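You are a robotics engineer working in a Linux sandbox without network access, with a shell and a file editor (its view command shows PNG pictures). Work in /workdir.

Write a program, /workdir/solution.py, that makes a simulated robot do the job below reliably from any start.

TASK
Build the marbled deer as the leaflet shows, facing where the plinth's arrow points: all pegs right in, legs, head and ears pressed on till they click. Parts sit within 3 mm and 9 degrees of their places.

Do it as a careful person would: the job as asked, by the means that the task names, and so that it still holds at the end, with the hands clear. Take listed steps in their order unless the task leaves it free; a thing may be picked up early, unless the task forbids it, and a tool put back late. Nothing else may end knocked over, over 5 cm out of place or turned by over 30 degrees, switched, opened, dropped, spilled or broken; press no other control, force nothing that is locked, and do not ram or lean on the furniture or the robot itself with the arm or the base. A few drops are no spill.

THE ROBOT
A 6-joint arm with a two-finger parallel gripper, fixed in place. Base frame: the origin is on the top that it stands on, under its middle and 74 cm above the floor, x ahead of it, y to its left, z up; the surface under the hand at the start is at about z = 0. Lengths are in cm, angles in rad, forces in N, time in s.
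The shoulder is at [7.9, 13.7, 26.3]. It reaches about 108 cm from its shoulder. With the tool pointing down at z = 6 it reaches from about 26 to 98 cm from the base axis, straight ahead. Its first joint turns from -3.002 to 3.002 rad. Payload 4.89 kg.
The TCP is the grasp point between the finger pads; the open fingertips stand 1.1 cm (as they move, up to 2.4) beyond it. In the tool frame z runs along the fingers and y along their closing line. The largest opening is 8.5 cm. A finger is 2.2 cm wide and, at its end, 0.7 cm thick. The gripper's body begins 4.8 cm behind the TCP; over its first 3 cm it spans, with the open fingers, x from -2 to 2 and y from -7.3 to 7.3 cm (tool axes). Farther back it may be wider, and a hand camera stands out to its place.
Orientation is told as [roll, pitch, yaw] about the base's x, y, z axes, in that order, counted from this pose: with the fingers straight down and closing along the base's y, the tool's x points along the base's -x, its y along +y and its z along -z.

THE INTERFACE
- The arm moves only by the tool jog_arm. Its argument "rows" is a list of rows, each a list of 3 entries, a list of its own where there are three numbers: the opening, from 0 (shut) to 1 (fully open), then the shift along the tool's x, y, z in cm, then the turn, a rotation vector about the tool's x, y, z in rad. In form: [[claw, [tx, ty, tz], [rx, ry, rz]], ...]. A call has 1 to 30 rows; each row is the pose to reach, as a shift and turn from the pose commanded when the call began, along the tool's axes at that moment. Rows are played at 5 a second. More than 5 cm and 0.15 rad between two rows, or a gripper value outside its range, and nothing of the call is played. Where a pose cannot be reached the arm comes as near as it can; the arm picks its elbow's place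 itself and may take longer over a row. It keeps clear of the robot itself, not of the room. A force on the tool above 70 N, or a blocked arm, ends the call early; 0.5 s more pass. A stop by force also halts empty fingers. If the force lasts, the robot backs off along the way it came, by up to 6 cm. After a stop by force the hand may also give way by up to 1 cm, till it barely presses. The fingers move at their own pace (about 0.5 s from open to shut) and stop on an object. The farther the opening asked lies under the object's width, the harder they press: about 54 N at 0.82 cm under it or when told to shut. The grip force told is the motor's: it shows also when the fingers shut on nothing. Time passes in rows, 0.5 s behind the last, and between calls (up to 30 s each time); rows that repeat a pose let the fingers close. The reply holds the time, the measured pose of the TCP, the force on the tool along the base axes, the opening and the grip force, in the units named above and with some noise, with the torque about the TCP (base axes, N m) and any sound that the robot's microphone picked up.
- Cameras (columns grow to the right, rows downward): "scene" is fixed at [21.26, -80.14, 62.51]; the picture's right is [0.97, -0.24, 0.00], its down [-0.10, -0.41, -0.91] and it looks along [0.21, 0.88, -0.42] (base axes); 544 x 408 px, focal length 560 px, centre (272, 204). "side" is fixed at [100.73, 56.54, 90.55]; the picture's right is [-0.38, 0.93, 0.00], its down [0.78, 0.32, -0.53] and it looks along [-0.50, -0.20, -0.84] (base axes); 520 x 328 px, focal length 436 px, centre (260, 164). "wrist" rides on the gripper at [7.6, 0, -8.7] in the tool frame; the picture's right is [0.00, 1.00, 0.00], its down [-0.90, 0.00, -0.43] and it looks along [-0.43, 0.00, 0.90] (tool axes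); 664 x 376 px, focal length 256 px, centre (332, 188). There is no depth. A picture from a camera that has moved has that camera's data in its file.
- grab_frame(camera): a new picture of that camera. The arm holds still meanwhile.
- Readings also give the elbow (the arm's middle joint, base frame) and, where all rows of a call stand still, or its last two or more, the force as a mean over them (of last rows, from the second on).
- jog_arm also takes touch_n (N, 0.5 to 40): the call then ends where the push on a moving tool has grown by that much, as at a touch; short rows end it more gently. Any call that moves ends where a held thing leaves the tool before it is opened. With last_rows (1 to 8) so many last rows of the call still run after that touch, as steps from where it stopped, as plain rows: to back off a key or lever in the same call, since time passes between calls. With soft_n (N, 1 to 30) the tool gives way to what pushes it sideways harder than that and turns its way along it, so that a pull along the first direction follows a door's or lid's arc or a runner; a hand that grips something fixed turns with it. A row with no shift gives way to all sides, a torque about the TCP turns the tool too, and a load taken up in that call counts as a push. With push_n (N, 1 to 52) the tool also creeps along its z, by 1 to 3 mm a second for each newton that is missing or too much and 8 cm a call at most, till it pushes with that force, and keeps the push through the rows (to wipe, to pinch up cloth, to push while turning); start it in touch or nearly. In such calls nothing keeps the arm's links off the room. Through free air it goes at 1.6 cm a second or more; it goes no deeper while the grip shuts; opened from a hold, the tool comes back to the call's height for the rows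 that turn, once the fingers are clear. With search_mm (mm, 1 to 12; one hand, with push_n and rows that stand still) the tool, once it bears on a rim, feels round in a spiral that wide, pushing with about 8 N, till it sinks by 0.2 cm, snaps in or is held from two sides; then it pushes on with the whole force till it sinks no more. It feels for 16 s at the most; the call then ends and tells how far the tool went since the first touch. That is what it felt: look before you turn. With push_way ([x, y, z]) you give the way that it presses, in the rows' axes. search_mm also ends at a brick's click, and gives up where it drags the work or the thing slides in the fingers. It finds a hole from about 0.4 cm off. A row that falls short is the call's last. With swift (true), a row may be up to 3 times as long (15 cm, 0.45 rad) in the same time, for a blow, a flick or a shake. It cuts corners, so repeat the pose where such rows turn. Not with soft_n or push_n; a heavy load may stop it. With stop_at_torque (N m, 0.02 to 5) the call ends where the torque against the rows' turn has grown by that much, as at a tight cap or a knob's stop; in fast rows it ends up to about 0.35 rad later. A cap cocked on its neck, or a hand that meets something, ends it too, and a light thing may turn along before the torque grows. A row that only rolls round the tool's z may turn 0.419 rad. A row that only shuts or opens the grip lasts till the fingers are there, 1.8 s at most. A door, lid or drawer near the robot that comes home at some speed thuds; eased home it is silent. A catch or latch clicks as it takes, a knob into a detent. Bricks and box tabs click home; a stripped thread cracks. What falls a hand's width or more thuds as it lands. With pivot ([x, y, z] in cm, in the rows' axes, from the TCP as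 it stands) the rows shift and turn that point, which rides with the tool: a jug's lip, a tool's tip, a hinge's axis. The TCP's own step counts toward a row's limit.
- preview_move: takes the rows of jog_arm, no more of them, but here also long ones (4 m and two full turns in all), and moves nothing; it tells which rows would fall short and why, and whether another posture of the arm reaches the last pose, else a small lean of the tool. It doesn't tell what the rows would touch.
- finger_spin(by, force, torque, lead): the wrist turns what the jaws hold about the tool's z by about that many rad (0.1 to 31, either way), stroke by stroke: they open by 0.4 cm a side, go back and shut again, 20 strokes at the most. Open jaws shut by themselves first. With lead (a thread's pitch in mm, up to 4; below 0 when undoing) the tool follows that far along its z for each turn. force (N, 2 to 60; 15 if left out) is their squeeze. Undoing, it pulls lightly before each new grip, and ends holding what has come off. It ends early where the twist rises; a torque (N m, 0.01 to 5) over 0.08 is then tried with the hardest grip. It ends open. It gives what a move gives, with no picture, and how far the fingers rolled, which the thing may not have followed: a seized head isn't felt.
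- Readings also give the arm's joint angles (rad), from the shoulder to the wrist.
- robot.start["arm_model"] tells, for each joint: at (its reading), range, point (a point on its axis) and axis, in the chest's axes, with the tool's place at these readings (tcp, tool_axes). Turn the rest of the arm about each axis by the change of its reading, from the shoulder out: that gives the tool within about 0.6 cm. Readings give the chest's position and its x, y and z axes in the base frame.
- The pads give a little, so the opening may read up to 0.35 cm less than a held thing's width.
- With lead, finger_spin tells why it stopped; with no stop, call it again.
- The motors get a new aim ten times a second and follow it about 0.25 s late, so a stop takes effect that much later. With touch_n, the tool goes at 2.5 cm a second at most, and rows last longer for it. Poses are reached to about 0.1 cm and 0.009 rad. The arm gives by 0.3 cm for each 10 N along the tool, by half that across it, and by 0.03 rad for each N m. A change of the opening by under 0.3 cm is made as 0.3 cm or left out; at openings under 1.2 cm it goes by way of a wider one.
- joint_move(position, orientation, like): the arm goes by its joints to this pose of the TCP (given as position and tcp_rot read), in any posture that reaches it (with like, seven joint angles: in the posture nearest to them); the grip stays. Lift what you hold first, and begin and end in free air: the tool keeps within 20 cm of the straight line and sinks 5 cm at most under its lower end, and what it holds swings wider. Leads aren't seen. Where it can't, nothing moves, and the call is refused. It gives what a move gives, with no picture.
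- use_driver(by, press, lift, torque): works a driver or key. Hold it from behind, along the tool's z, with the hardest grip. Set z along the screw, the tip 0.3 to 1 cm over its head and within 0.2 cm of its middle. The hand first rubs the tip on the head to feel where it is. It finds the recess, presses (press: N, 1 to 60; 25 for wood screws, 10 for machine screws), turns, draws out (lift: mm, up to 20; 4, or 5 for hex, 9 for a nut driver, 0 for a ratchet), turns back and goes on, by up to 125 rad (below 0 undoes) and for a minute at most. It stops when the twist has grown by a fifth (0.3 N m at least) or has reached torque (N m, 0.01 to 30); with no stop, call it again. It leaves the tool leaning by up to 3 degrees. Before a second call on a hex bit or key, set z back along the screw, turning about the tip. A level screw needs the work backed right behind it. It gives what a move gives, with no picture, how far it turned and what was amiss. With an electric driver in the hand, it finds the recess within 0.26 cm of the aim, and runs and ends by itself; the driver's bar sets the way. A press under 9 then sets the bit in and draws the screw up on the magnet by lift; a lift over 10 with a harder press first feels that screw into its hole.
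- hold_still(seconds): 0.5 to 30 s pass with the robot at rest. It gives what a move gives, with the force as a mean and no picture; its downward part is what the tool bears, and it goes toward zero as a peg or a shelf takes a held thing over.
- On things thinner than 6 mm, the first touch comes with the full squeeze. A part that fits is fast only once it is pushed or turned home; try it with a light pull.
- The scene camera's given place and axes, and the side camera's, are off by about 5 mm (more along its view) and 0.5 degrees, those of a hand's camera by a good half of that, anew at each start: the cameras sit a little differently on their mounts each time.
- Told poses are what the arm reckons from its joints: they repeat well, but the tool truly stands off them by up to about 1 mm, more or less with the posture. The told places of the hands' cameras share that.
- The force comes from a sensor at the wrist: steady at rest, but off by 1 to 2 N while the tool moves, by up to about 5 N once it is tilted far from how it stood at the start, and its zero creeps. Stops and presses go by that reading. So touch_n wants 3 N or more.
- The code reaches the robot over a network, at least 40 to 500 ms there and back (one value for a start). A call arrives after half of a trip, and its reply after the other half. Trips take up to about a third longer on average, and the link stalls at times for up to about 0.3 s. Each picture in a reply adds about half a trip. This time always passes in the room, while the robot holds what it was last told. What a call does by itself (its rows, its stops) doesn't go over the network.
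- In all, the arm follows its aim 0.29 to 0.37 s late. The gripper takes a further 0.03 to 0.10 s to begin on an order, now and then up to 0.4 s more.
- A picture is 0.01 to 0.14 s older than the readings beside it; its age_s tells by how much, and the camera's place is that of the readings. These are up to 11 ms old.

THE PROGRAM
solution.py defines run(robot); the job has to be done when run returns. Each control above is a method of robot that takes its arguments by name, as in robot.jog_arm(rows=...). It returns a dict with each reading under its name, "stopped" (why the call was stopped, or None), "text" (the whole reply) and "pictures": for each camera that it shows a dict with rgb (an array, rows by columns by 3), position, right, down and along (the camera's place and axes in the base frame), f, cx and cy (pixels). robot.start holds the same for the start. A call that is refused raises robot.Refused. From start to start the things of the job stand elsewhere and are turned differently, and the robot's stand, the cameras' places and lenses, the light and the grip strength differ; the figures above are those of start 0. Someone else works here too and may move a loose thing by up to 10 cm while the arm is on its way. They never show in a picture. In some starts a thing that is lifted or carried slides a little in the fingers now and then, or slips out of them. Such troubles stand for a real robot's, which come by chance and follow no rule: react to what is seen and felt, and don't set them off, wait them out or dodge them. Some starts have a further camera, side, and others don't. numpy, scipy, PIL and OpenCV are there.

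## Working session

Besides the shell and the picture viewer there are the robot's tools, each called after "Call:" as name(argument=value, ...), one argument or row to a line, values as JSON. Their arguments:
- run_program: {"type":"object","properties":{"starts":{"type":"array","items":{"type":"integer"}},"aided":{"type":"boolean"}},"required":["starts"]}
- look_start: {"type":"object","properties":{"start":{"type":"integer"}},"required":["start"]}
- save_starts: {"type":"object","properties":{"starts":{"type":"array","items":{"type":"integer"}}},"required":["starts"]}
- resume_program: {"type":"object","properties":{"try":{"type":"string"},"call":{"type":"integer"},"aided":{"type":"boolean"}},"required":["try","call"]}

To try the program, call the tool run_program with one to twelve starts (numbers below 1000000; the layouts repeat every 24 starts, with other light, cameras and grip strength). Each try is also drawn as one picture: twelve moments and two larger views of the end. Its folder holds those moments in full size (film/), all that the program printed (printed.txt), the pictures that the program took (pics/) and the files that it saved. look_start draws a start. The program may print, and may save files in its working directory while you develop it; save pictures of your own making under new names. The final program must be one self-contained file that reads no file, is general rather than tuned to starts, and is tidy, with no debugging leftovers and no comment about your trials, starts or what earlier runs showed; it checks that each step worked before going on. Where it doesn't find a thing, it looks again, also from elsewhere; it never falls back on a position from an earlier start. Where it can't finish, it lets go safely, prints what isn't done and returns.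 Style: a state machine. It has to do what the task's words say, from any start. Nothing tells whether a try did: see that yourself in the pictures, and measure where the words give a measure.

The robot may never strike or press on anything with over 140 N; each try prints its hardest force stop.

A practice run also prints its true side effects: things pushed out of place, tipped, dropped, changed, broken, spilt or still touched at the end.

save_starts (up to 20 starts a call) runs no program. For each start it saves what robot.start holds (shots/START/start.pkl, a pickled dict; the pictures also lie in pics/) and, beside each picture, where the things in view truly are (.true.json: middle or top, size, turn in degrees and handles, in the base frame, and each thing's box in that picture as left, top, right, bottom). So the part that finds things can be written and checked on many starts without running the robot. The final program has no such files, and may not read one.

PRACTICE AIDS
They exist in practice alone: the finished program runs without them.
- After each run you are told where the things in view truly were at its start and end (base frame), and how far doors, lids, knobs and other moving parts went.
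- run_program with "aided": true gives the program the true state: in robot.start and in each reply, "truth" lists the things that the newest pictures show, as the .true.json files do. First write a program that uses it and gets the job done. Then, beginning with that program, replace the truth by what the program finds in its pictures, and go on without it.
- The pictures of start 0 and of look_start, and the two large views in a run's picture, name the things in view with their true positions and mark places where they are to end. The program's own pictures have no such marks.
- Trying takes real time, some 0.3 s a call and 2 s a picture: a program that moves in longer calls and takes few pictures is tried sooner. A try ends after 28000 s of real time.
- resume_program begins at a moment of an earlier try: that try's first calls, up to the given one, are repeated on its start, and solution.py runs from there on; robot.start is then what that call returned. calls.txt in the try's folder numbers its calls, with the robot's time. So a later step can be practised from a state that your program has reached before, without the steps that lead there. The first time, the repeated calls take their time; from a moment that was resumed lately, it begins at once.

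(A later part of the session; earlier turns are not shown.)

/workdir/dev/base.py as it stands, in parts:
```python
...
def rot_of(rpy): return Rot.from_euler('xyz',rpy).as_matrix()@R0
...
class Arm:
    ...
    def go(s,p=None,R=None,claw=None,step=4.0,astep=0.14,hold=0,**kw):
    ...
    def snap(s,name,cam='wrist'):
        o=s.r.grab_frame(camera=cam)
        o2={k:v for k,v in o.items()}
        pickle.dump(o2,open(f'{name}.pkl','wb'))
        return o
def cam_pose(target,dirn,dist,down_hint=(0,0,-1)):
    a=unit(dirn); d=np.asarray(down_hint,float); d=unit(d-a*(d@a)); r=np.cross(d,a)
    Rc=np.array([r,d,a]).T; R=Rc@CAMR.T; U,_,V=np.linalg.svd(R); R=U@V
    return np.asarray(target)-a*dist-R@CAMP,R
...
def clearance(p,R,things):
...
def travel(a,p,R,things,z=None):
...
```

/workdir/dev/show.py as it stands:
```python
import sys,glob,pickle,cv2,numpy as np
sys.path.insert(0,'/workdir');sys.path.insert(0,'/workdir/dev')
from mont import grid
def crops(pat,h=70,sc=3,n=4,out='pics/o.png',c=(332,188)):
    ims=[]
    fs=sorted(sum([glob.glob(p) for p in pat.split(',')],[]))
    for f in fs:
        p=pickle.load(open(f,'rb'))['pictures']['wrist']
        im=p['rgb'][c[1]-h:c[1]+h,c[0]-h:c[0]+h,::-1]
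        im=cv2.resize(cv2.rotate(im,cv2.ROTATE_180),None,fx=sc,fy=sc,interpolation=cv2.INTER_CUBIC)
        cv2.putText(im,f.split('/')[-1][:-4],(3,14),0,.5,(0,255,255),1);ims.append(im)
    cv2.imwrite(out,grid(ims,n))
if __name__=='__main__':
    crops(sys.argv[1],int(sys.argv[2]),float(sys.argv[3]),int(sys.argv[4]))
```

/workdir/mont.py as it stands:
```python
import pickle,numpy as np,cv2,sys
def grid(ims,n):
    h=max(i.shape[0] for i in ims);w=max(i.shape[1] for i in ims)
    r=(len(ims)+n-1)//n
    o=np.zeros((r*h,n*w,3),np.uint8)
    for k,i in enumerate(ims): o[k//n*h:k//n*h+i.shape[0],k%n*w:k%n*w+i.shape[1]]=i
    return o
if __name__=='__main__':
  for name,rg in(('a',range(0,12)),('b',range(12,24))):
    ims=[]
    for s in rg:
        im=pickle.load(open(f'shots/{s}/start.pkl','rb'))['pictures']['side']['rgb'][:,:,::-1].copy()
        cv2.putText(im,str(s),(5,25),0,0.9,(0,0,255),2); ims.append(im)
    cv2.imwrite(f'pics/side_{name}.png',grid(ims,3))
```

View /workdir/pics/o.png

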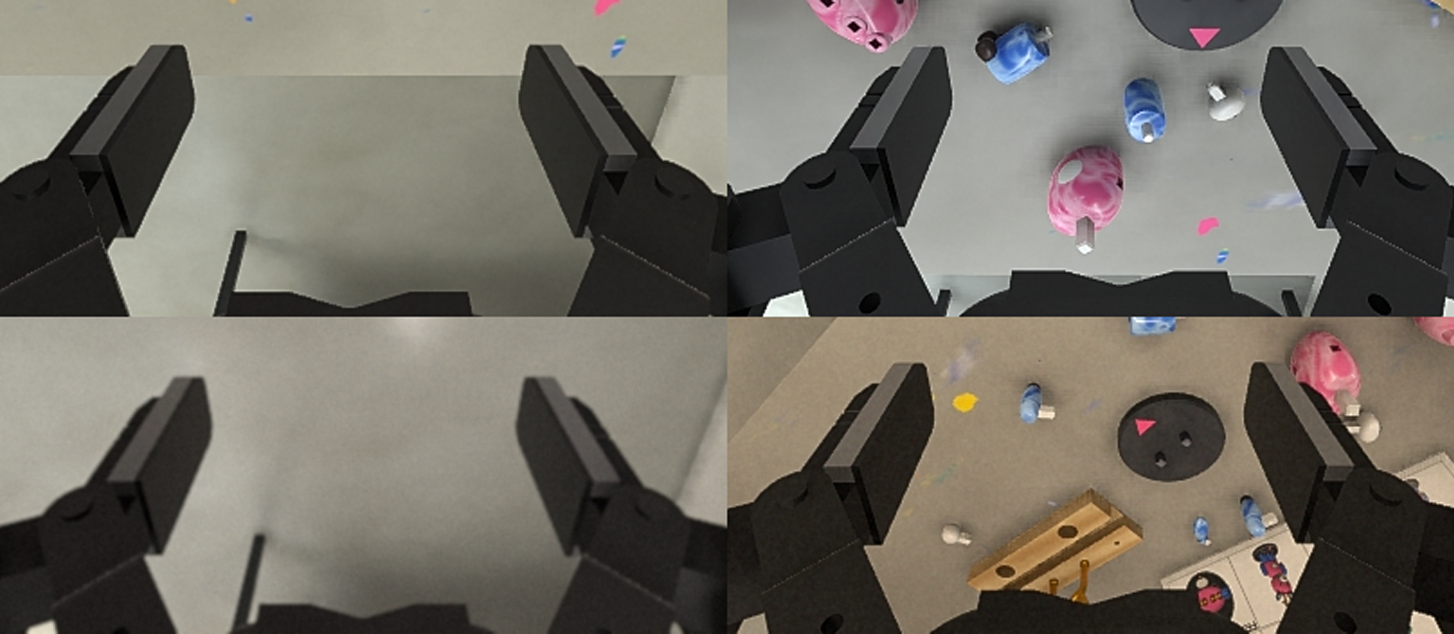

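```bash
mkdir -p /workdir/dev/src; cd /workdir/dev/src; cat > a_geometry.py <<'E'
# ---------------------------------------------------------------- frames

X, Y, Z = np.eye(3)


def unit(v):
    v = np.asarray(v, float)
    return v / np.linalg.norm(v, axis=-1, keepdims=True)


def turn(vector):
    return Rotation.from_rotvec(vector).as_matrix()


def frame(place=(0, 0, 0), axes=None):
    """A rigid transform, from a place and a rotation matrix or rotation vector."""
    T = np.eye(4)
    T[:3, 3] = place
    if axes is not None:
        T[:3, :3] = axes if np.ndim(axes) == 2 else turn(axes)
    return T


def inverse(T):
    return frame(-T[:3, :3].T @ T[:3, 3], T[:3, :3].T)


def carry(T, points):
    return np.asarray(points, float) @ T[:3, :3].T + T[:3, 3]


def shifted(T, by):
    return frame(T[:3, 3] + by, T[:3, :3])


def twist(A, B):
    """Shift and rotation vector that lead from A to B, along A's axes."""
    D = inverse(A) @ B
    return np.r_[D[:3, 3], Rotation.from_matrix(D[:3, :3]).as_rotvec()]


def apart(A, B):
    """Distance and angle between two poses."""
    d = twist(A, B)
    return np.linalg.norm(d[:3]), np.linalg.norm(d[3:])


def heading(v):
    return np.arctan2(v[1], v[0])


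# ---------------------------------------------------------------- convex solids

def directions(rings, around):
    up = np.linspace(-np.pi / 2, np.pi / 2, rings + 2)[1:-1, None]
    a = np.arange(around) * 2 * np.pi / around
    d = np.stack(np.broadcast_arrays(np.cos(up) * np.cos(a), np.cos(up) * np.sin(a), np.sin(up)), -1)
    return np.r_[d.reshape(-1, 3), [Z, -Z]]


BOX_FACES = np.r_[np.eye(3), -np.eye(3)]
ROUND_FACES = directions(7, 16)


class Solid:
    """A convex piece of one colour: its points, the planes that bound it, and its sharp edges.

    A line is (start, end, normal, normal) and shows where both its faces look at the camera.
    """

    def __init__(self, points, colour, faces=ROUND_FACES, lines=()):
        self.points, self.colour, self.faces = np.asarray(points, float), colour, faces
        self.lines = np.asarray(lines, float).reshape(-1, 4, 3)
        self.offsets = (self.points @ faces.T).max(0)
        self.middle = (self.points.min(0) + self.points.max(0)) / 2
        self.radius = np.linalg.norm(self.points - self.middle, axis=1).max()

    def at(self, place=(0, 0, 0), axes=None):
        return self.moved(frame(place, axes))

    def moved(self, T):
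        other = copy.copy(self)
        R = T[:3, :3]
        other.points, other.middle, other.faces = carry(T, self.points), carry(T, self.middle), self.faces @ R.T
        other.offsets = self.offsets + other.faces @ T[:3, 3]
        other.lines = self.lines @ R.T
        other.lines[:, :2] += T[:3, 3]
        return other

    def gap(self, points):
        """How far the points lie outside at least."""
        return (points @ self.faces.T - self.offsets).max(-1)

    def entry(self, eye, rays, grow=0.0):
        """Where the lines eye + t * ray enter the solid (inf where they miss it)."""
        t = np.full(len(rays), np.inf)
        to = self.middle - eye
        along = rays @ to
        near = (along > 0) & (to @ to - along ** 2 / (rays ** 2).sum(1) < (self.radius + 2 * grow) ** 2)
        if near.any():
            rate = rays[near] @ self.faces.T
            rate[np.abs(rate) < 1e-9] = 1e-9
            meet = (self.offsets + grow - self.faces @ eye) / rate
            first = np.where(rate < 0, meet, -np.inf).max(1)
            last = np.where(rate > 0, meet, np.inf).min(1)
            t[near] = np.where((first < last) & (last > 0), first, np.inf)
        return t


def ring(a, b, z, n=40):
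    angle = np.arange(n) * 2 * np.pi / n
    return np.c_[a * np.cos(angle), b * np.sin(angle), np.full(n, float(z))]


def rim(points, normal):
    """The lines round a flat face of a rounded solid; the points run anticlockwise seen from +z."""
    ahead = np.roll(points, -1, 0)
    out = unit(np.cross(ahead - points, Z))
    return np.stack([points, ahead, out, np.broadcast_to(normal, out.shape)], 1)


def lathe(levels, colour, n=40, rims=()):
    """A solid through level ellipses (a, b, z); rims names the ends (0, -1) that have a sharp edge."""
    rings = [ring(a, b, z, n) for a, b, z in levels]
    lines = [rim(rings[i], Z if i else -Z) for i in rims]
    return Solid(np.concatenate(rings), colour, lines=np.concatenate(lines) if lines else ())


def blob(a, b, c, colour, power=2.0, low=-1.0, high=1.0, n=40, rims=()):
    """An ellipsoid with a fuller profile along z, cut off at the shares low and high of c."""
    ends = np.arcsin(np.sign([low, high]) * np.minimum(np.abs([low, high]), 1) ** (power / 2))
    angle = np.linspace(*ends, n // 2 + 1)
    level = np.sign(angle) * np.abs(np.sin(angle)) ** (2 / power)
    width = np.abs(np.cos(angle)) ** (2 / power)
    return lathe(np.c_[a * width, b * width, c * level], colour, n, rims)


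def rod(start, end, radius, colour):
    ball = directions(9, 16) * radius
    z = unit(np.subtract(end, start))
    x = unit(np.cross(Y, z))
    length = np.linalg.norm(np.subtract(end, start))
    points = np.r_[ball[ball[:, 2] < 1e-6], ball[ball[:, 2] > -1e-6] + length * Z]
    return Solid(points, colour).at(start, np.c_[x, np.cross(z, x), z])


def square(half, z=0.0, other=None):
    other = half if other is None else other
    return np.array([[half, -other, z], [half, other, z], [-half, other, z], [-half, -other, z]], float)


def box(low, high, colour):
    corners = np.array(np.meshgrid(*zip(low, high))).reshape(3, -1).T
    return Solid(corners, colour, BOX_FACES)


def peg(half, length, colour, chamfer=0.1, root=0.5):
    """A square peg along +z with a chamfered tip; it begins a little below z = 0."""
    foot, neck, tip = square(half, -root), square(half, length - chamfer), square(half - chamfer, length)
    side = [X, Y, -X, -Y]
    lines = [[foot[i], neck[i], side[i], side[i - 1]] for i in range(4)]
    return Solid(np.r_[foot, neck, tip], colour, BOX_FACES, lines)


class Mark:
    """A closed outline on a surface: a socket's mouth or a coloured patch."""

    def __init__(self, points, normal, colour):
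        self.points, self.normal, self.colour = np.asarray(points, float), unit(normal), colour

    def moved(self, T):
        return Mark(carry(T, self.points), T[:3, :3] @ self.normal, self.colour)


class Shape:
    """Solids and marks that move as one."""

    def __init__(self, solids=(), marks=()):
        self.solids, self.marks = list(solids), list(marks)

    def __add__(self, other):
        return Shape(self.solids + other.solids, self.marks + other.marks)

    def moved(self, T):
        return Shape([s.moved(T) for s in self.solids], [m.moved(T) for m in self.marks])

    @cached_property
    def points(self):
        return np.concatenate([s.points for s in self.solids])

    @cached_property
    def middle(self):
        return (self.points.min(0) + self.points.max(0)) / 2

    @cached_property
    def radius(self):
        return np.linalg.norm(self.points - self.middle, axis=1).max()


def first_hit(solids, eye, rays, grow=0.0):
    t = np.full(len(rays), np.inf)
    for solid in solids:
        t = np.minimum(t, solid.entry(eye, rays, grow))
    return t
E
cat > head.py <<'E'
"""Builds the marbled deer on its plinth. Lengths are in cm, angles in rad, forces in N."""
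import copy
from functools import cached_property

import cv2
import numpy as np
from scipy.spatial.transform import Rotation

E
cat > c_edges.py <<'E'
# ---------------------------------------------------------------- pictures and edge fitting

def ramp(v, low, high):
    return np.clip((v - low) / (high - low), 0, 1)


def likeness(rgb, colour):
    """How much balanced pixels (the table is 1, 1, 1) look like a colour, from 0 to 1."""
    r, g, b = np.moveaxis(np.log(np.maximum(rgb, 0) + 0.06), -1, 0)
    light = rgb.mean(-1)
    if colour == "blue":
        return ramp(b - r, 0.12, 0.3) * ramp(g - r, -0.03, 0.06) * ramp(b - g, 0.0, 0.08)
    if colour == "pink":
        return ramp(r - g, 0.12, 0.28) * ramp(b - g, -0.1, 0.0) * ramp(r - b, 0.0, 0.08)
    if colour == "teal":
        return ramp(g - r, 0.25, 0.5) * ramp(g - b, -0.15, -0.03)
    if colour == "gold":
        return ramp(g - b, 0.45, 0.8) * ramp(r - g, 0.05, 0.18)
    if colour == "wood":
        return ramp(r - b, 0.2, 0.35) * ramp(g - b, 0.1, 0.2) * ramp(r - g, 0.03, 0.1) * ramp(g - b, 0.9, 0.6)
    tint = np.maximum(np.abs(r - g), np.abs(b - g))
    if colour == "white":
        return ramp(tint, 0.3, 0.15) * ramp(light, 0.3, 0.6)
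    if colour == "black":
        return ramp(light, 0.85, 0.5) * ramp(tint, 0.55, 0.35)
    return ramp(rgb[..., 1], 0.9, 0.5)


class Camera:
    """A camera's place on its holder, and how well that is known."""

    def __init__(self, mount):
        self.mount = mount


class View:
    """A picture with the pose of what holds the camera, and the solids that stand in its way."""

    def __init__(self, picture, holder, camera, screens=()):
        rgb = picture["rgb"].astype(np.float32)
        some = rgb[::4, ::4].reshape(-1, 3)
        plain = (np.ptp(some, axis=1) < 0.35 * some.max(1)) & (some.mean(1) > 60)
        self.grey = np.median(some[plain], 0) if plain.sum() > 200 else np.full(3, 128, np.float32)
        self.rgb = rgb / self.grey
        self.f, self.centre = picture["f"], np.array([picture["cx"], picture["cy"]]) - 0.5
        self.size = np.array(rgb.shape[1::-1])
        self.holder, self.camera, self.screens = holder, camera, list(screens)

    @property
    def pose(self):
        return self.holder @ self.camera.mount

    def pixels(self, local):
        return self.centre + self.f * local[..., :2] / np.maximum(local[..., 2:], 0.5)

    def project(self, points):
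        return self.pixels(carry(inverse(self.pose), points))

    def rays(self, pixels):
        flat = (np.asarray(pixels, float) - self.centre) / self.f
        return np.concatenate([flat, np.ones_like(flat[..., :1])], -1) @ self.pose[:3, :3].T

    def on_level(self, pixels, z):
        eye, rays = self.pose[:3, 3], self.rays(pixels)
        return eye + rays * (z - eye[2]) / np.minimum(rays[..., 2:], -0.02)

    def inside(self, pixels, border=3):
        return ((pixels >= border) & (pixels <= self.size - 1 - border)).all(-1)

    def sample(self, pixels):
        where = np.asarray(pixels, np.float32)
        flat = where.reshape(len(where), -1, 2)
        got = cv2.remap(self.rgb, flat, None, cv2.INTER_CUBIC, borderMode=cv2.BORDER_REPLICATE)
        return got.reshape(where.shape[:-1] + (3,))


Edges = namedtuple("Edges", "points pixels normals colours crease source")


def outline(shape, T, view, screens=(), spacing=2.0):
    """Points along the edges of a shape at pose T that the view should show."""
    to_camera = inverse(view.pose) @ T
    eye = inverse(to_camera)[:3, 3]
    pieces = []
    for i, solid in enumerate(shape.solids):
        local = carry(to_camera, solid.points)
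        if local[:, 2].min() < 1.0:
            continue
        order = cv2.convexHull(view.pixels(local).astype(np.float32), returnPoints=False).ravel()
        loop = solid.points[order]
        pieces.append((loop, np.roll(loop, -1, 0), solid.colour, i, False, 0, order))
        if len(solid.lines):
            sight = unit(eye - solid.lines[:, 0])[:, None]
            shown = np.flatnonzero(((solid.lines[:, 2:] * sight).sum(-1) > 0.15).all(1))
            if len(shown):
                pieces.append((solid.lines[shown, 0], solid.lines[shown, 1], solid.colour, i, True, 1, shown))
    for i, mark in enumerate(shape.marks):
        if unit(eye - mark.points.mean(0)) @ mark.normal > 0.3:
            order = np.arange(len(mark.points))
            if cv2.contourArea(view.pixels(carry(to_camera, mark.points)).astype(np.float32), True) < 0:
                order = order[::-1]
            loop = mark.points[order]
            pieces.append((loop, np.roll(loop, -1, 0), mark.colour, -1 - i, False, 2, order))
    found = []
    for start, end, colour, owner, crease, kind, order in pieces:
        step = view.pixels(carry(to_camera, end)) - view.pixels(carry(to_camera, start))
        length = np.linalg.norm(step, axis=1) + 1e-9
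        total = np.cumsum(length)
        at = np.arange(spacing / 2, total[-1], max(spacing, total[-1] / 250))
        k = np.searchsorted(total, at)
        share = 1 - (total[k] - at) / length[k]
        n = len(at)
        found.append((start[k] + (end[k] - start[k]) * share[:, None], step[k, ::-1] * [1, -1] / length[k, None],
                      np.full(n, colour, "U6"), np.full(n, owner), np.full(n, crease),
                      np.c_[np.full(n, kind), np.full(n, owner), order[k], np.roll(order, -1)[k], share]))
    if not found:
        return Edges(np.zeros((0, 3)), np.zeros((0, 2)), np.zeros((0, 2)), np.zeros(0, "U6"), np.zeros(0, bool), np.zeros((0, 5)))
    points, normals, colours, owners, crease, source = (np.concatenate(c) for c in zip(*found))
    pixels = view.pixels(carry(to_camera, points))
    keep = view.inside(pixels)
    rays = points - eye
    reach = np.linalg.norm(rays, axis=1)
    for i, solid in enumerate(shape.solids):
        depth = (1 - solid.entry(eye, rays)) * reach
        keep &= (owners == i) | (depth < np.where(owners < 0, 0.6, 0.0))
    world = carry(T, points)
    eye = view.pose[:3, 3]
    keep &= first_hit(list(screens) + view.screens, eye, world - eye, 0.12) > 1 - 0.15 / reach
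    return Edges(points[keep], pixels[keep], normals[keep], colours[keep], crease[keep], source[keep])


CONTRAST = np.array([[0.3, 0.59, 0.11], [0.7, -0.7, 0.0], [-0.3, -0.3, 0.6]], np.float32).T


def find_edges(view, edges, window):
    """For each edge point, the offset of the picture's edge along its normal, and how sure that is."""
    n = len(edges.pixels)
    if not n:
        return np.zeros(0), np.zeros(0)
    steps = np.arange(-2 * round(2 * window) - 6, 2 * round(2 * window) + 7) / 2
    along = edges.normals[:, ::-1] * [1, -1]
    line = edges.pixels[:, None] + steps[:, None] * edges.normals[:, None]
    rgb = sum(view.sample(line + side * along[:, None]) for side in (-0.8, 0, 0.8)) / 3
    change = (rgb[:, 4:-2] + rgb[:, 5:-1] / 2 - rgb[:, 2:-4] - rgb[:, 1:-5] / 2) @ CONTRAST / 2
    inner, outer = rgb[:, :-6], rgb[:, 6:]
    slope = np.linalg.norm(change, axis=-1)
    strength = slope / (0.25 + (inner + outer).mean(-1) / 2)
    fits = np.ones_like(strength)
    for colour in set(edges.colours):
        rows = (edges.colours == colour) & ~edges.crease
        fits[rows] = 0.15 + 0.85 * likeness(inner[rows], colour)
        if colour == "hole":
            fits[rows] *= change[rows, :, 0] > 0
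        elif colour != "white":
            fits[rows] *= 1 - 0.5 * likeness(outer[rows], colour)
    offsets = steps[3:-3]
    peak = np.zeros_like(strength, bool)
    peak[:, 1:-1] = (slope[:, 1:-1] >= slope[:, :-2]) & (slope[:, 1:-1] > slope[:, 2:])
    sure = peak * fits * strength ** 2 / (strength ** 2 + 0.035 ** 2)
    best = (sure * (0.1 + np.minimum(strength, 0.2)) * np.exp(-0.5 * (offsets / window) ** 2)).argmax(1)
    best = np.clip(best, 1, len(offsets) - 2)
    row = np.arange(n)
    before, here, after = (slope[row, best + k] for k in (-1, 0, 1))
    fine = np.clip((after - before) / np.maximum(2 * here - before - after, 1e-6) / 4, -0.25, 0.25)
    return offsets[best] + fine, sure[row, best] * np.where(edges.crease, 0.4, 1.0)


def pixel_gradient(view, local, normals):
    """How a point's pixel moves along the normal as the point moves along the camera's axes."""
    flat = (normals * local[:, :2]).sum(1, keepdims=True) / local[:, 2:]
    return np.c_[normals, -flat] * view.f / local[:, 2:]
E
sed -i 's/^import copy/import copy\nfrom collections import namedtuple/' head.py
cat > ../shapes0.py <<'E'
# parametric shapes for fitting
def surf(a,b,c,p,z): return max(1-abs(z/c)**p,1e-6)**(1/p)
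def side_socket(B,zc,z,half,axis,sign):
    a,b,c,p=B; pts=[]
    for u,v in [(1,-1),(1,0),(1,1),(0,1),(-1,1),(-1,0),(-1,-1),(0,-1)]:
        s=surf(a,b,c,p,z+v*half-zc); u*=half
        if axis==1: pts.append([u,sign*b*np.sqrt(s*s-(u/a)**2),z+v*half])
        else: pts.append([sign*a*np.sqrt(s*s-(u/b)**2),u,z+v*half])
    return Mark(pts,np.eye(3)[axis]*sign,'hole')
def plinth(r=6.5,h=1.6,ch=.2,px=2.,ph=.4,top=3.2,ay0=-6.,ay1=-4.,ax=1.3,az=.02):
    return Shape([lathe([(r,r,0),(r,r,h-ch),(r-ch,r-ch,h)],'black',64)]+[peg(ph,top-h,'black',root=0).at((s*px,0,h)) for s in(-1,1)],
      [Mark([[0,ay0,h+az],[ax,ay1,h+az],[-ax,ay1,h+az]],Z,'pink')])
def leg(a=1.8,b=1.95,c=2.9,p=5.,zc=2.2,h=4.6,pr=.45,top=5.8,ta=.8,tb=1.,tc=.7,tp=4.,tx=.8,ty=-2.,tz=.7,sh=.45):
    return Shape([blob(a,b,c,'blue',p,-zc/c,(h-zc)/c,rims=(0,-1)).at((0,0,zc)),lathe([(pr,pr,h),(pr,pr,top-.1),(pr-.1,pr-.1,top)],'white',20)]+
      [blob(ta,tb,tc,'black',tp,n=24).at((s*tx,ty,tz)) for s in(-1,1)],[Mark(square(sh),-Z,'hole')])
def body(a=4.05,b=2.8,c=3.5,p=3.,zc=3.3,ph=.6,top=9.2,tz=2.,th=.45,az=4.3,ah=.5,bz=2.8,ba=1.3,bc=1.2,by=2.85):
    B=(a,b,c,p)
    belly=ring(ba,bc,0,16); belly=np.c_[belly[:,0],[-(by-b)-b*np.sqrt(surf(*B,bz+v-zc)**2-(u/a)**2) for u,v,_ in belly],belly[:,1]+bz]
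    return Shape([blob(a,b,c,'pink',p,-min(zc/c,1),n=48).at((0,0,zc)),peg(ph,top-6.6,'white').at((0,0,6.6))],
      [side_socket(B,zc,tz,th,1,1),side_socket(B,zc,az,ah,0,1),side_socket(B,zc,az,ah,0,-1),Mark(belly,-Y,'white')])
def head(a=4.45,b=2.8,c=3.4,p=2.6,zc=3.3,ex=3.5,ez=6.2,er=.85,eh=.42,ax=1.4,az=6.8,ar=.85,ah=.42,mz=2.6,mh=.45,yx=1.9,yy=-2.4,yz=3.9,ya=.35,yb=.2,yc=.42):
    S=[blob(a,b,c,'pink',p,-min(zc/c,1),n=48).at((0,0,zc))];M=[side_socket((a,b,c,p),zc,mz,mh,1,-1)]
    for s in(-1,1):
        for x,z,r,h in((ex,ez,er,eh),(ax,az,ar,ah)):
            S.append(lathe([(r,r,z-1.8),(r,r,z-.08),(r-.08,r-.08,z)],'pink',24).at((s*x,0,0)));M.append(Mark(square(h,z)+s*x*X,Z,'hole'))
        S.append(blob(ya,yb,yc,'black',n=16).at((s*yx,yy,yz)))
    return Shape(S,M)
def arm(a=1.2,b=1.3,c=2.6,p=3.,zc=2.7,pz=3.8,ph=.45,tip=2.6,ha=.9,hb=1.,hc=.45,hp=4.,hz=.45):
    return Shape([blob(a,b,c,'blue',p).at((0,0,zc)),peg(ph,tip-1.1,'white').at((-1.1,0,pz),-Y*np.pi/2),blob(ha,hb,hc,'black',hp,n=24).at((0,0,hz))])
def muzzle(a=1.8,b=1.05,c=1.3,p=2.6,zc=1.3,pz=1.3,ph=.4,tip=2.6,na=.6,nb=.4,nc=.45,ny=-1.,nz=1.7):
    return Shape([blob(a,b,c,'white',p).at((0,0,zc)),peg(ph,tip-1.,'white').at((0,1.,pz),-X*np.pi/2),blob(na,nb,nc,'black',n=24).at((0,ny,nz))])
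def tail(a=1.1,b=1.2,c=1.,p=2.6,zc=1.,pz=1.,ph=.4,tip=2.8):
    return Shape([blob(a,b,c,'white',p).at((0,0,zc)),peg(ph,tip-1.1,'white').at((0,-1.1,pz),X*np.pi/2)])
def collar(r=2.5,h=.6,hh=.65,br=.55,by=-2.95,bz=.55):
    return Shape([lathe([(r,r,0),(r,r,h)],'teal',48,rims=(-1,)),blob(br,br,br,'gold',n=24).at((0,by,bz))],[Mark(square(hh,h),Z,'gap')])
def ear(hand=1,r=.65,h=.7,ph=.37,pl=1.15,a=1.,b=.5,c=1.95,lx=1.2,lz=1.8,lean=.75):
    return Shape([blob(a,b,c,'blue').at((hand*lx,0,lz),Y*lean*hand),lathe([(r-.05,r-.05,0),(r,r,.05),(r,r,h-.05),(r-.05,r-.05,h)],'blue',24),peg(ph,pl,'white',root=0).at(axes=X*np.pi)])
def antler(r=.7,h=.5,sr=.5,sz=2.6,r1=.47,x1=.8,z1=4.9,r2=.38,x2=1.75,z2=3.3,r3=.38,x3=-.35,z3=5.,u2=.1,v2=2.7,u3=.35,v3=3.7):
    return Shape([lathe([(r-.05,r-.05,0),(r,r,.05),(r,r,h-.05),(r-.05,r-.05,h)],'gold',24),rod((0,0,.55),(0,0,sz),sr,'gold'),rod((0,0,sz),(x1,0,z1),r1,'gold'),rod((u2,0,v2),(x2,0,z2),r2,'gold'),rod((u3,0,v3),(x3,0,z3),r3,'gold')])
def finger(w,s,px=1.1,th=.75,ln=3.75,dz=0.,dy=0.):
    tip=1.1+dz+np.sqrt(5.75**2-(3.7-(8.54-w)/2)**2)-4.4
    y=sorted([s*(w/2+dy),s*(w/2+dy+th)])
    return box((-px,y[0],tip-ln),(px,y[1],tip),'black')
def fingers(w):
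    S=[]
    for s in(-1,1):
        f=finger(w,s);S.append(f);t=f.points[:,2].max()
        S.append(Solid([[x,s*(w/2+y),t+z] for x,y,z in[(.8,.7,-.4),(-.8,.7,-.4),(1.4,2.2,-3.3),(-1.4,2.2,-3.3),(1.4,0,-3.8),(-1.4,0,-3.8),(2,3.3,-5.5),(-2,3.3,-5.5),(2,0,-5.5),(-2,0,-5.5)]],'black'))
    S.append(box((-2,-7.3,-9),(2,7.3,-4.8),'black'))
    return S
E
cat > ../lib.py <<'E'
import glob,pickle,sys,os,inspect,time
for f in ['head']+sorted(os.path.basename(x)[:-3] for x in glob.glob('/workdir/dev/src/?_*.py')):
    p=f'/workdir/dev/src/{f}.py'; exec(compile(open(p).read(),p,'exec'))
np.set_printoptions(precision=3,suppress=True,linewidth=170)
def grid(ims,n):
    h=max(i.shape[0] for i in ims);w=max(i.shape[1] for i in ims);r=(len(ims)+n-1)//n
    o=np.zeros((r*h,n*w,3),np.uint8)
    for k,i in enumerate(ims): o[k//n*h:k//n*h+i.shape[0],k%n*w:k%n*w+i.shape[1]]=i
    return o
def draw(view,shape,T,screens=(),size=300,label='',half=None):
    e=outline(shape,T,view,screens,1.5); o,w=find_edges(view,e,1.)
    P=view.project(carry(T,shape.points)); P=np.clip(P,0,view.size); c=(P.min(0)+P.max(0))/2; h=half or max(np.ptp(P,axis=0).max()/2+8,20); k=size/(2*h)
    M=np.array([[-k,0,size/2+k*c[0]],[0,-k,size/2+k*c[1]]])
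    im=cv2.warpAffine(np.clip(view.rgb*view.grey,0,255).astype(np.uint8)[:,:,::-1].copy(),M,(size,size),flags=cv2.INTER_CUBIC)
    for p,oo,ww in zip(e.pixels@M[:,:2].T+M[:,2],o,w):
        col=(0,255,0) if abs(oo)<.7 and ww>.15 else (0,0,255)
        cv2.circle(im,tuple((p*8).round().astype(int)),5,col,-1,cv2.LINE_AA,3)
    cv2.putText(im,label,(3,12),0,.42,(0,255,255),1)
    return im
E
cat > ../fitshape.py <<'E'
from lib import *
exec(open('/workdir/dev/shapes0.py').read())
R0=np.diag([-1.,1,-1])
def tool_of(r): return frame(r['position'],Rotation.from_euler('xyz',r['tcp_rot']).as_matrix()@R0)
def cam_of(p):
    U,_,V=np.linalg.svd(np.c_[p['right'],p['down'],p['along']]); return frame(p['position'],U@V)
def src_points(shape,src):
    out=np.zeros((len(src),3)); k,o,i,j=src[:,:4].astype(int).T; t=src[:,4:]
    for kk,oo in set(zip(k,o)):
        m=(k==kk)&(o==oo)
        if kk==1: L=shape.solids[oo].lines[i[m]]; a,b=L[:,0],L[:,1]
        else: P=(shape.solids[oo] if kk==0 else shape.marks[-1-oo]).points; a,b=P[i[m]],P[j[m]]
        out[m]=a+(b-a)*t[m]
    return out
FIX=dict(plinth={'az'},ear={'hand'})
def defaults(f): return {k:v.default for k,v in inspect.signature(f).parameters.items()}
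class Obj: pass
def load(run,start):
    d=pickle.load(open(f'/workdir/shots/{start}/start.pkl','rb')); given=inverse(tool_of(d))@cam_of(d['pictures']['wrist']); cam=Camera(given.copy())
    objs=[]
    for k,t in enumerate(pickle.load(open(f'/workdir/runs/{run}/truth.pkl','rb'))):
        if ' ' not in t['name']: continue
        n=t['name'].split()[1]; fs=sorted(glob.glob(f'/workdir/runs/{run}/{n}_{k}_*.pkl'))
        if not fs: continue
        o=Obj(); o.kind=n; o.t=t; o.views=[]; o.extra={}; o.cam=cam; o.run=run
        for f in fs:
            p=pickle.load(open(f,'rb'))['pictures']['wrist']; H=cam_of(p)@inverse(given)
            o.views.append(View(p,H,cam,[s.moved(H) for s in fingers(8.5)]))
        objs.append(o)
    return objs,cam
def shape_of(o,P): return globals()[o.kind](**{**P[o.kind],**o.extra})
def solve(objs,P,window,free=True,viewsig=.02):
    cams=list({id(o.cam):o.cam for o in objs}.values()); kinds=sorted({o.kind for o in objs}); ix={}; n=0
    for c in cams: ix[id(c)]=n; n+=6
    for o in objs: ix[id(o)]=n; n+=6
    names={k:[a for a in P[k] if a not in FIX.get(k,())] if free else [] for k in kinds}
    for k in kinds: ix[k]=n; n+=len(names[k])
    H=np.zeros((n,n)); g=np.zeros(n); placed={id(o):shape_of(o,P).moved(o.T) for o in objs}
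    for o in objs:
        sh=shape_of(o,P); scr=[s for q in objs if q is not o and q.run==o.run for s in placed[id(q)].solids]; o.scr=scr
        var=[shape_of(o,{o.kind:{**P[o.kind],a:P[o.kind][a]+1e-3}}) for a in names[o.kind]]; res=[];ws=[]
        for v in o.views:
            e=outline(sh,o.T,v,scr); off,w=find_edges(v,e,window)
            if len(off)<10: continue
            C=inverse(v.pose)@o.T; L=carry(C,e.points); G=pixel_gradient(v,L,e.normals); Go=G@C[:3,:3]
            base=src_points(sh,e.source)
            J=np.c_[-G,-np.cross(L,G),Go,np.cross(e.points,Go),np.array([((src_points(s,e.source)-base)*Go).sum(1)/1e-3 for s in var]).reshape(len(var),len(off)).T]
            ww=w/(1+(off/(.45*window))**2)**2/.5**2; res.append(off);ws.append(w)
            idx=np.r_[ix[id(o.cam)]+np.arange(6),ix[id(o)]+np.arange(6),ix[o.kind]+np.arange(len(var))].astype(int)
            A=J.T@(J*ww[:,None]); b=J.T@(ww*off)
            K=np.linalg.inv(A[:3,:3]+np.eye(3)/viewsig**2); b=b-A[:,:3]@K@b[:3]; A=A-A[:,:3]@K@A[:3]
            H[np.ix_(idx,idx)]+=A; g[idx]+=b
        res=np.concatenate(res);ws=np.concatenate(ws); o.stat=(np.median(abs(res[ws>.3])),((abs(res)<.7)&(ws>.15)).mean())
        i=ix[id(o)]; H[i:i+6,i:i+6]+=np.eye(6)*4
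        if o.t['tilt']==0 and o.kind!='antler':
            up=o.T[2,:3]; r=np.r_[-o.T[2,3],up[1],-up[0]]; W=np.array([1/.04**2,1/.004**2,1/.004**2])
            H[[i+2,i+3,i+4],[i+2,i+3,i+4]]+=W; g[i+2:i+5]+=W*np.r_[r[0],-up[1],up[0]]
    for k in kinds:
        D=defaults(globals()[k])
        for j,a in enumerate(names[k]):
            w=1/(.6 if a in('p','tp','hp') else .25)**2; H[ix[k]+j,ix[k]+j]+=w*3; g[ix[k]+j]+=w*(D[a]-P[k][a])
    x=np.linalg.solve(H+np.eye(n)*1,g)
    for c in cams: i=ix[id(c)]; c.mount=c.mount@frame(x[i:i+3],x[i+3:i+6])
    for o in objs: i=ix[id(o)]; o.T=o.T@frame(x[i:i+3],x[i+3:i+6])
    for k in kinds:
        for j,a in enumerate(names[k]): P[k][a]+=x[ix[k]+j]
def init(objs,P):
    for o in objs:
        t=o.t; yaw=turn(Z*np.radians(t['yaw'])); cands=[]
        if t['tilt']<20: opts=[({'hand':h} if o.kind=='ear' else {},yaw) for h in ((1,-1) if o.kind=='ear' else (1,))]
        elif o.kind=='ear': opts=[({'hand':h},yaw@turn(Z*a*np.pi/2)@turn(X*np.radians(t['tilt']))) for h in(1,-1) for a in range(4)]
        else: opts=[({},yaw@turn(Z*a*np.pi/2)@turn(Y*s*np.radians(t['tilt']))) for s in(1,-1) for a in range(4)]
        for ex,R in opts:
            o.extra=ex; sh=shape_of(o,P); mid=sh.middle-([0,0,.75] if o.kind=='antler' else 0*Z); T=frame(t['centre']-R@mid,R); sc=0
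            for v in o.views[:5]:
                e=outline(sh,T,v); off,w=find_edges(v,e,4); sc+=(w*np.exp(-off**2/18)*(likeness(v.sample(e.pixels-4*e.normals),'blue')>.5 if o.kind in('ear','leg') else 1)).sum()
            cands.append((sc,ex,T))
        _,o.extra,o.T=max(cands,key=lambda c:c[0])
KINDS='plinth leg body head arm muzzle tail collar ear antler'.split()
if __name__=='__main__':
    P={k:defaults(globals()[k]) for k in KINDS}; objs=[]; cams=[]
    for run,s in [a.split(':') for a in sys.argv[1:]]:
        ob,cam=load(run,int(s)); g=cam.mount.copy(); init(ob,P)
        for w in(8,6,4,3): solve([o for o in ob if o.kind in('plinth','collar','arm')],P,w,False)
        objs+=ob; cams.append((cam,g))
    for w in(6,4,3,3): solve(objs,P,w,False)
    for w in(4,4,3,3,2,2,2,1.5,1.5,1,1,1): solve(objs,P,w)
    for cam,g in cams: print('mount',cam.mount[:3,3],twist(g,cam.mount))
    for k in KINDS: print(k,', '.join(f'{a}={v:.3f}' for a,v in P[k].items()),np.ptp(globals()[k](**P[k]).points,axis=0))
    for o in objs:
        sh=shape_of(o,P); print(o.kind,o.extra,len(o.views),np.array(o.stat),carry(o.T,sh.middle)-o.t['centre'],Rotation.from_matrix(o.T[:3,:3]).as_euler('xyz',True),o.t['yaw'])
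    pickle.dump(P,open('/workdir/dev/params.pkl','wb'))
    for k in KINDS:
        ims=[draw(v,shape_of(o,P),o.T,o.scr,260) for o in objs if o.kind==k for v in o.views]
        ims=[ims[i] for i in np.unique(np.linspace(0,len(ims)-1,6).astype(int))]
        cv2.imwrite(f'/workdir/pics/fit_{k}.png',grid(ims,6))
E
cd ..; time python3 fitshape.py 006_start4:4
```

```text
mount [ 7.606 -0.066 -8.536] [-0.096  0.056  0.032 -0.003 -0.002  0.   ]
plinth r=6.448, h=1.650, ch=0.371, px=2.085, ph=0.448, top=3.173, ay0=-5.894, ay1=-3.964, ax=1.326, az=0.020 [12.896 12.896  3.173]
leg a=1.802, b=2.002, c=2.749, p=4.365, zc=2.058, h=4.350, pr=0.503, top=5.729, ta=0.789, tb=1.009, tc=0.692, tp=4.755, tx=0.677, ty=-1.930, tz=0.634, sh=0.467 [3.603 4.94  5.788]
body a=4.085, b=2.762, c=3.967, p=2.766, zc=2.864, ph=0.598, top=9.096, tz=2.151, th=0.458, az=4.263, ah=0.458, bz=2.800, ba=1.300, bc=1.200, by=2.850 [8.166 5.522 9.096]
head a=4.476, b=2.881, c=3.447, p=2.854, zc=3.083, ex=3.186, ez=6.410, er=0.833, eh=0.367, ax=1.242, az=6.662, ar=0.827, ah=0.365, mz=2.600, mh=0.450, yx=1.868, yy=-2.512, yz=4.125, ya=0.390, yb=0.274, yc=0.485 [8.943 5.758 6.662]
arm a=1.136, b=1.277, c=2.446, p=2.977, zc=2.673, pz=3.850, ph=0.452, tip=2.613, ha=0.871, hb=1.039, hc=0.772, hp=3.356, hz=0.597 [3.748 2.553 5.294]
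muzzle a=1.787, b=1.100, c=1.345, p=2.860, zc=1.099, pz=1.100, ph=0.450, tip=2.612, na=0.629, nb=0.369, nc=0.440, ny=-1.008, nz=1.491 [3.574 3.989 2.691]
tail a=1.100, b=1.252, c=1.100, p=2.395, zc=0.754, pz=0.901, ph=0.454, tip=2.762 [2.201 4.014 2.199]
collar r=2.473, h=0.495, hh=0.623, br=0.570, by=-2.887, bz=0.347 [4.946 5.93  1.141]
ear hand=1.000, r=0.658, h=0.658, ph=0.354, pl=1.122, a=1.052, b=0.619, c=1.984, lx=1.189, lz=1.711, lean=0.730 [3.382 1.317 4.469]
antler r=0.683, h=0.093, sr=0.479, sz=2.566, r1=0.489, x1=1.202, z1=5.207, r2=0.405, x2=2.003, z2=3.707, r3=0.409, x3=-0.290, z3=5.205, u2=0.038, v2=2.941, u3=0.520, v3=3.798 [3.105 1.367 5.693]
plinth {} 11 [0.209 0.916] [-0.013  0.017 -0.112] [ -0.037   0.076 113.778] 114.0
body {} 2 [0.13  0.959] [ 0.016  0.105 -0.056] [  0.123  -0.049 -28.104] -28.0
collar {} 12 [0.234 0.828] [-0.051  0.024 -0.177] [  0.07    0.085 146.975] 147.0
antler {} 10 [0.23  0.832] [0.036 0.178 0.798] [-0.027  0.043 80.876] 81.0
arm {} 3 [0.215 0.919] [-0.     0.088 -0.241] [ 0.203  0.178 -1.189] -1.0
antler {} 8 [0.255 0.85 ] [-0.093 -0.084  0.795] [ -0.1    -0.257 -99.106] -99.0
arm {} 10 [0.307 0.845] [-0.017  0.026 -0.211] [ -0.034  -0.194 -38.786] -39.0
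muzzle {} 10 [0.173 0.939] [ 0.013  0.042 -0.217] [-0.019  0.026 94.279] 94.0
tail {} 6 [0.176 0.916] [ 0.028  0.017 -0.255] [   0.035    0.054 -147.041] -147.0
leg {} 5 [0.201 0.932] [-0.033  0.024 -0.074] [175.099 -85.76   94.638] 90.0
leg {} 3 [0.221 0.912] [-0.055  0.05  -0.07 ] [-178.188  -86.202 -137.718] -136.0
head {} 5 [0.159 0.901] [-0.06  -0.012 -0.069] [  0.035  -0.042 -94.315] -94.0
ear {'hand': -1} 8 [0.266 0.819] [-0.016 -0.045 -0.089] [ 84.878 -11.452   2.311] 3.0
ear {'hand': 1} 3 [0.166 0.944] [ 0.028  0.026 -0.083] [ 84.599  11.832 -42.293] -42.0
real	0m15.358s
user	0m13.999s
sys	0m0.621s
```

```bash
cd /workdir/pics; python3 -c "
import cv2,numpy as np
cv2.imwrite('o.png',np.vstack([cv2.imread(f'fit_{k}.png') for k in 'plinth leg head ear antler'.split()]))"
```

```text
(no output)
```

View /workdir/pics/o.png

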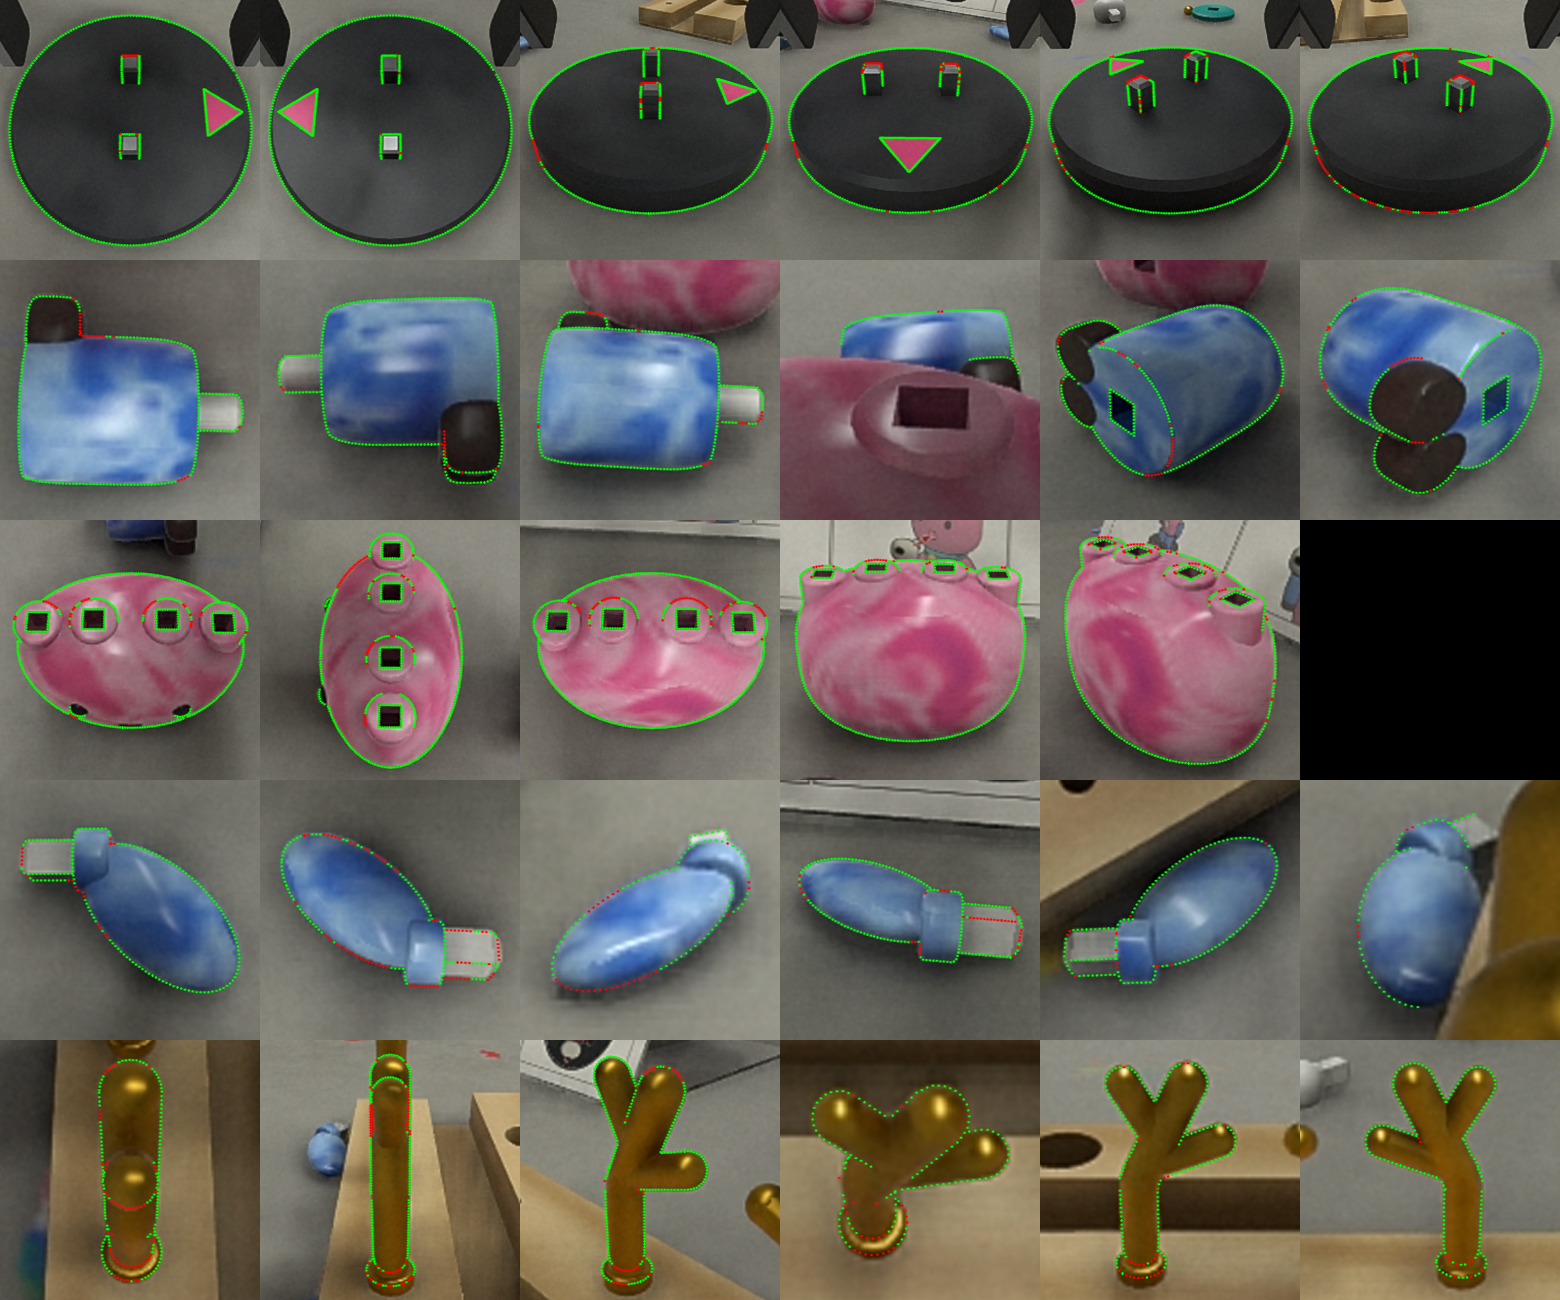

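```bash
cd /workdir; cat dev/base.py > solution.py; cat >> solution.py <<'E'
def run(robot):
    a=Arm(robot)
    T=robot.start['truth']
    pickle.dump(T,open('truth.pkl','wb'))
    a.go(a.p+[0,-8,0])
    for k,c in enumerate((1,.7,.45,.25,.12,0)):
        r=a.go(claw=c,hold=5); o=robot.grab_frame(camera='wrist'); o['r']={k:v for k,v in r.items() if k!='truth'}
        pickle.dump(o,open(f'pads{k}.pkl','wb'))
    a.go(claw=1,hold=4)
    for k,(x,y,z,yaw) in enumerate([(45,-20,45,0),(62,-20,45,0),(60,-20,45,1.57),(60,-20,45,-1.57)]):
        if travel(a,np.array([x,y,z],float),rot_of([0,0,yaw]),T): a.snap(f'over{k}'); a.snap(f'overside{k}','side')
    seen=set()
    for k,t in enumerate(T):
        nm=t['name'].split()[-1]
        if nm in('leaflet','block','collar','antler'): continue
        n=0
        for el in (65,28):
            if nm in('muzzle','tail','plinth','arm') and el<50 and nm in seen: continue
            for az in np.arange(0,360,45 if el<50 and nm in('ear','body','head') else 90):
                az=np.radians(az+t['yaw']); e=np.radians(el)
                dirn=np.array([np.cos(az)*np.cos(e),np.sin(az)*np.cos(e),-np.sin(e)])
                ok=False
                for dist in (12,14,17):
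                    for hint in ((0,0,1),(0,0,-1)):
                        p,R=cam_pose(t['centre'],dirn,dist+max(0,max(t['size'])/2-3),hint)
                        if clearance(p,R,T)>.8 and travel(a,p,R,T): ok=True; break
                    if ok: break
                if ok: a.snap(f"{nm}_{k}_{n:02d}"); n+=1
        seen.add(nm)
        print(nm,n,end='; ')
E
```

```text
(no output)
```

Call:
run_program(
  starts=[14],
  aided=true,
)

```text
start 14: the program ran to its end; ended at 599 s after 182 calls; force stops 0; side effects: none; picture: runs/007_start14/film.png
truly, at the start (base frame, cm): deer plinth middle [57.0, -18.5, 1.6], turned -39.0 degrees; deer body middle [28.4, -10.7, 4.6], turned 120.0 degrees; bell collar middle [42.7, -38.8, 0.6], turned -74.0 degrees; deer antler middle [78.7, -8.8, 4.3], turned -4.0 degrees; deer arm middle [80.0, -3.3, 2.7], turned -17.0 degrees; deer antler middle [83.2, -9.1, 4.3], turned 176.0 degrees; deer arm middle [87.1, -31.2, 2.7], turned 83.0 degrees; deer muzzle middle [72.6, -38.9, 1.3], turned 164.0 degrees; deer tail middle [55.8, -33.1, 1.0], turned -6.0 degrees; deer leg middle [42.1, -29.5, 1.6], turned 169.0 degrees; deer leg middle [41.9, -21.9, 2.9], turned 16.0 degrees; deer head middle [40.1, -10.9, 3.4], turned -85.0 degrees; deer ear middle [70.9, -8.2, 3.0], turned -4.0 degrees; deer ear middle [88.0, 0.1, 0.5], turned -23.0 degrees; parts block middle [80.7, -12.2, 1.2], turned -4.0 degrees; leaflet middle [61.8, 11.5, 13.3], turned 0.0 degrees
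truly, at the end (base frame, cm): deer plinth middle [57.0, -18.5, 1.6], turned -39.0 degrees; deer body middle [28.4, -10.7, 4.6], turned 120.0 degrees; bell collar middle [42.7, -38.8, 0.6], turned -74.0 degrees; deer antler middle [78.7, -8.8, 4.3], turned -4.0 degrees; deer arm middle [80.0, -3.3, 2.7], turned -17.0 degrees; deer antler middle [83.2, -9.1, 4.3], turned 176.0 degrees; deer arm middle [87.1, -31.2, 2.7], turned 83.0 degrees; deer muzzle middle [72.6, -38.9, 1.3], turned 164.0 degrees; deer tail middle [55.8, -33.1, 1.0], turned -6.0 degrees; deer leg middle [42.1, -29.5, 1.6], turned 169.0 degrees; deer leg middle [41.9, -21.9, 2.9], turned 16.0 degrees; deer head middle [40.1, -10.9, 3.4], turned -85.0 degrees; deer ear middle [70.9, -8.2, 3.0], turned -4.0 degrees; deer ear middle [88.0, 0.1, 0.5], turned -23.0 degrees; parts block middle [80.7, -12.2, 1.2], turned -4.0 degrees; leaflet middle [61.8, 11.5, 13.3], turned 0.0 degrees
plinth 6; body 2; arm 2; arm 4; muzzle 7; tail 8; leg 6; leg 5; head 5; ear 10; ear 4;
```

```bash
cd /workdir; python3 - <<'E'
import sys;sys.path.insert(0,'dev')
from show import *
R='runs/007_start14/'
crops(R+'ear_12*',60,2.2,5,'pics/o1.png')
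L=lambda f,c='wrist':pickle.load(open(R+f,'rb'))['pictures'][c]['rgb'][:,:,::-1]
cv2.imwrite('pics/o2.png',grid([L('over0.pkl'),L('over2.pkl'),L('pads3.pkl'),L('pads5.pkl')],2))
for k in range(6): r=pickle.load(open(R+f'pads{k}.pkl','rb'))['r'];print(r['width'],r['finger_force'],end=' | ')
E
```

```text
8.52 0.0 | 6.0 0.1 | 3.79 0.1 | 2.11 0.1 | 1.0 0.1 | 0.0 32.6 | 
```

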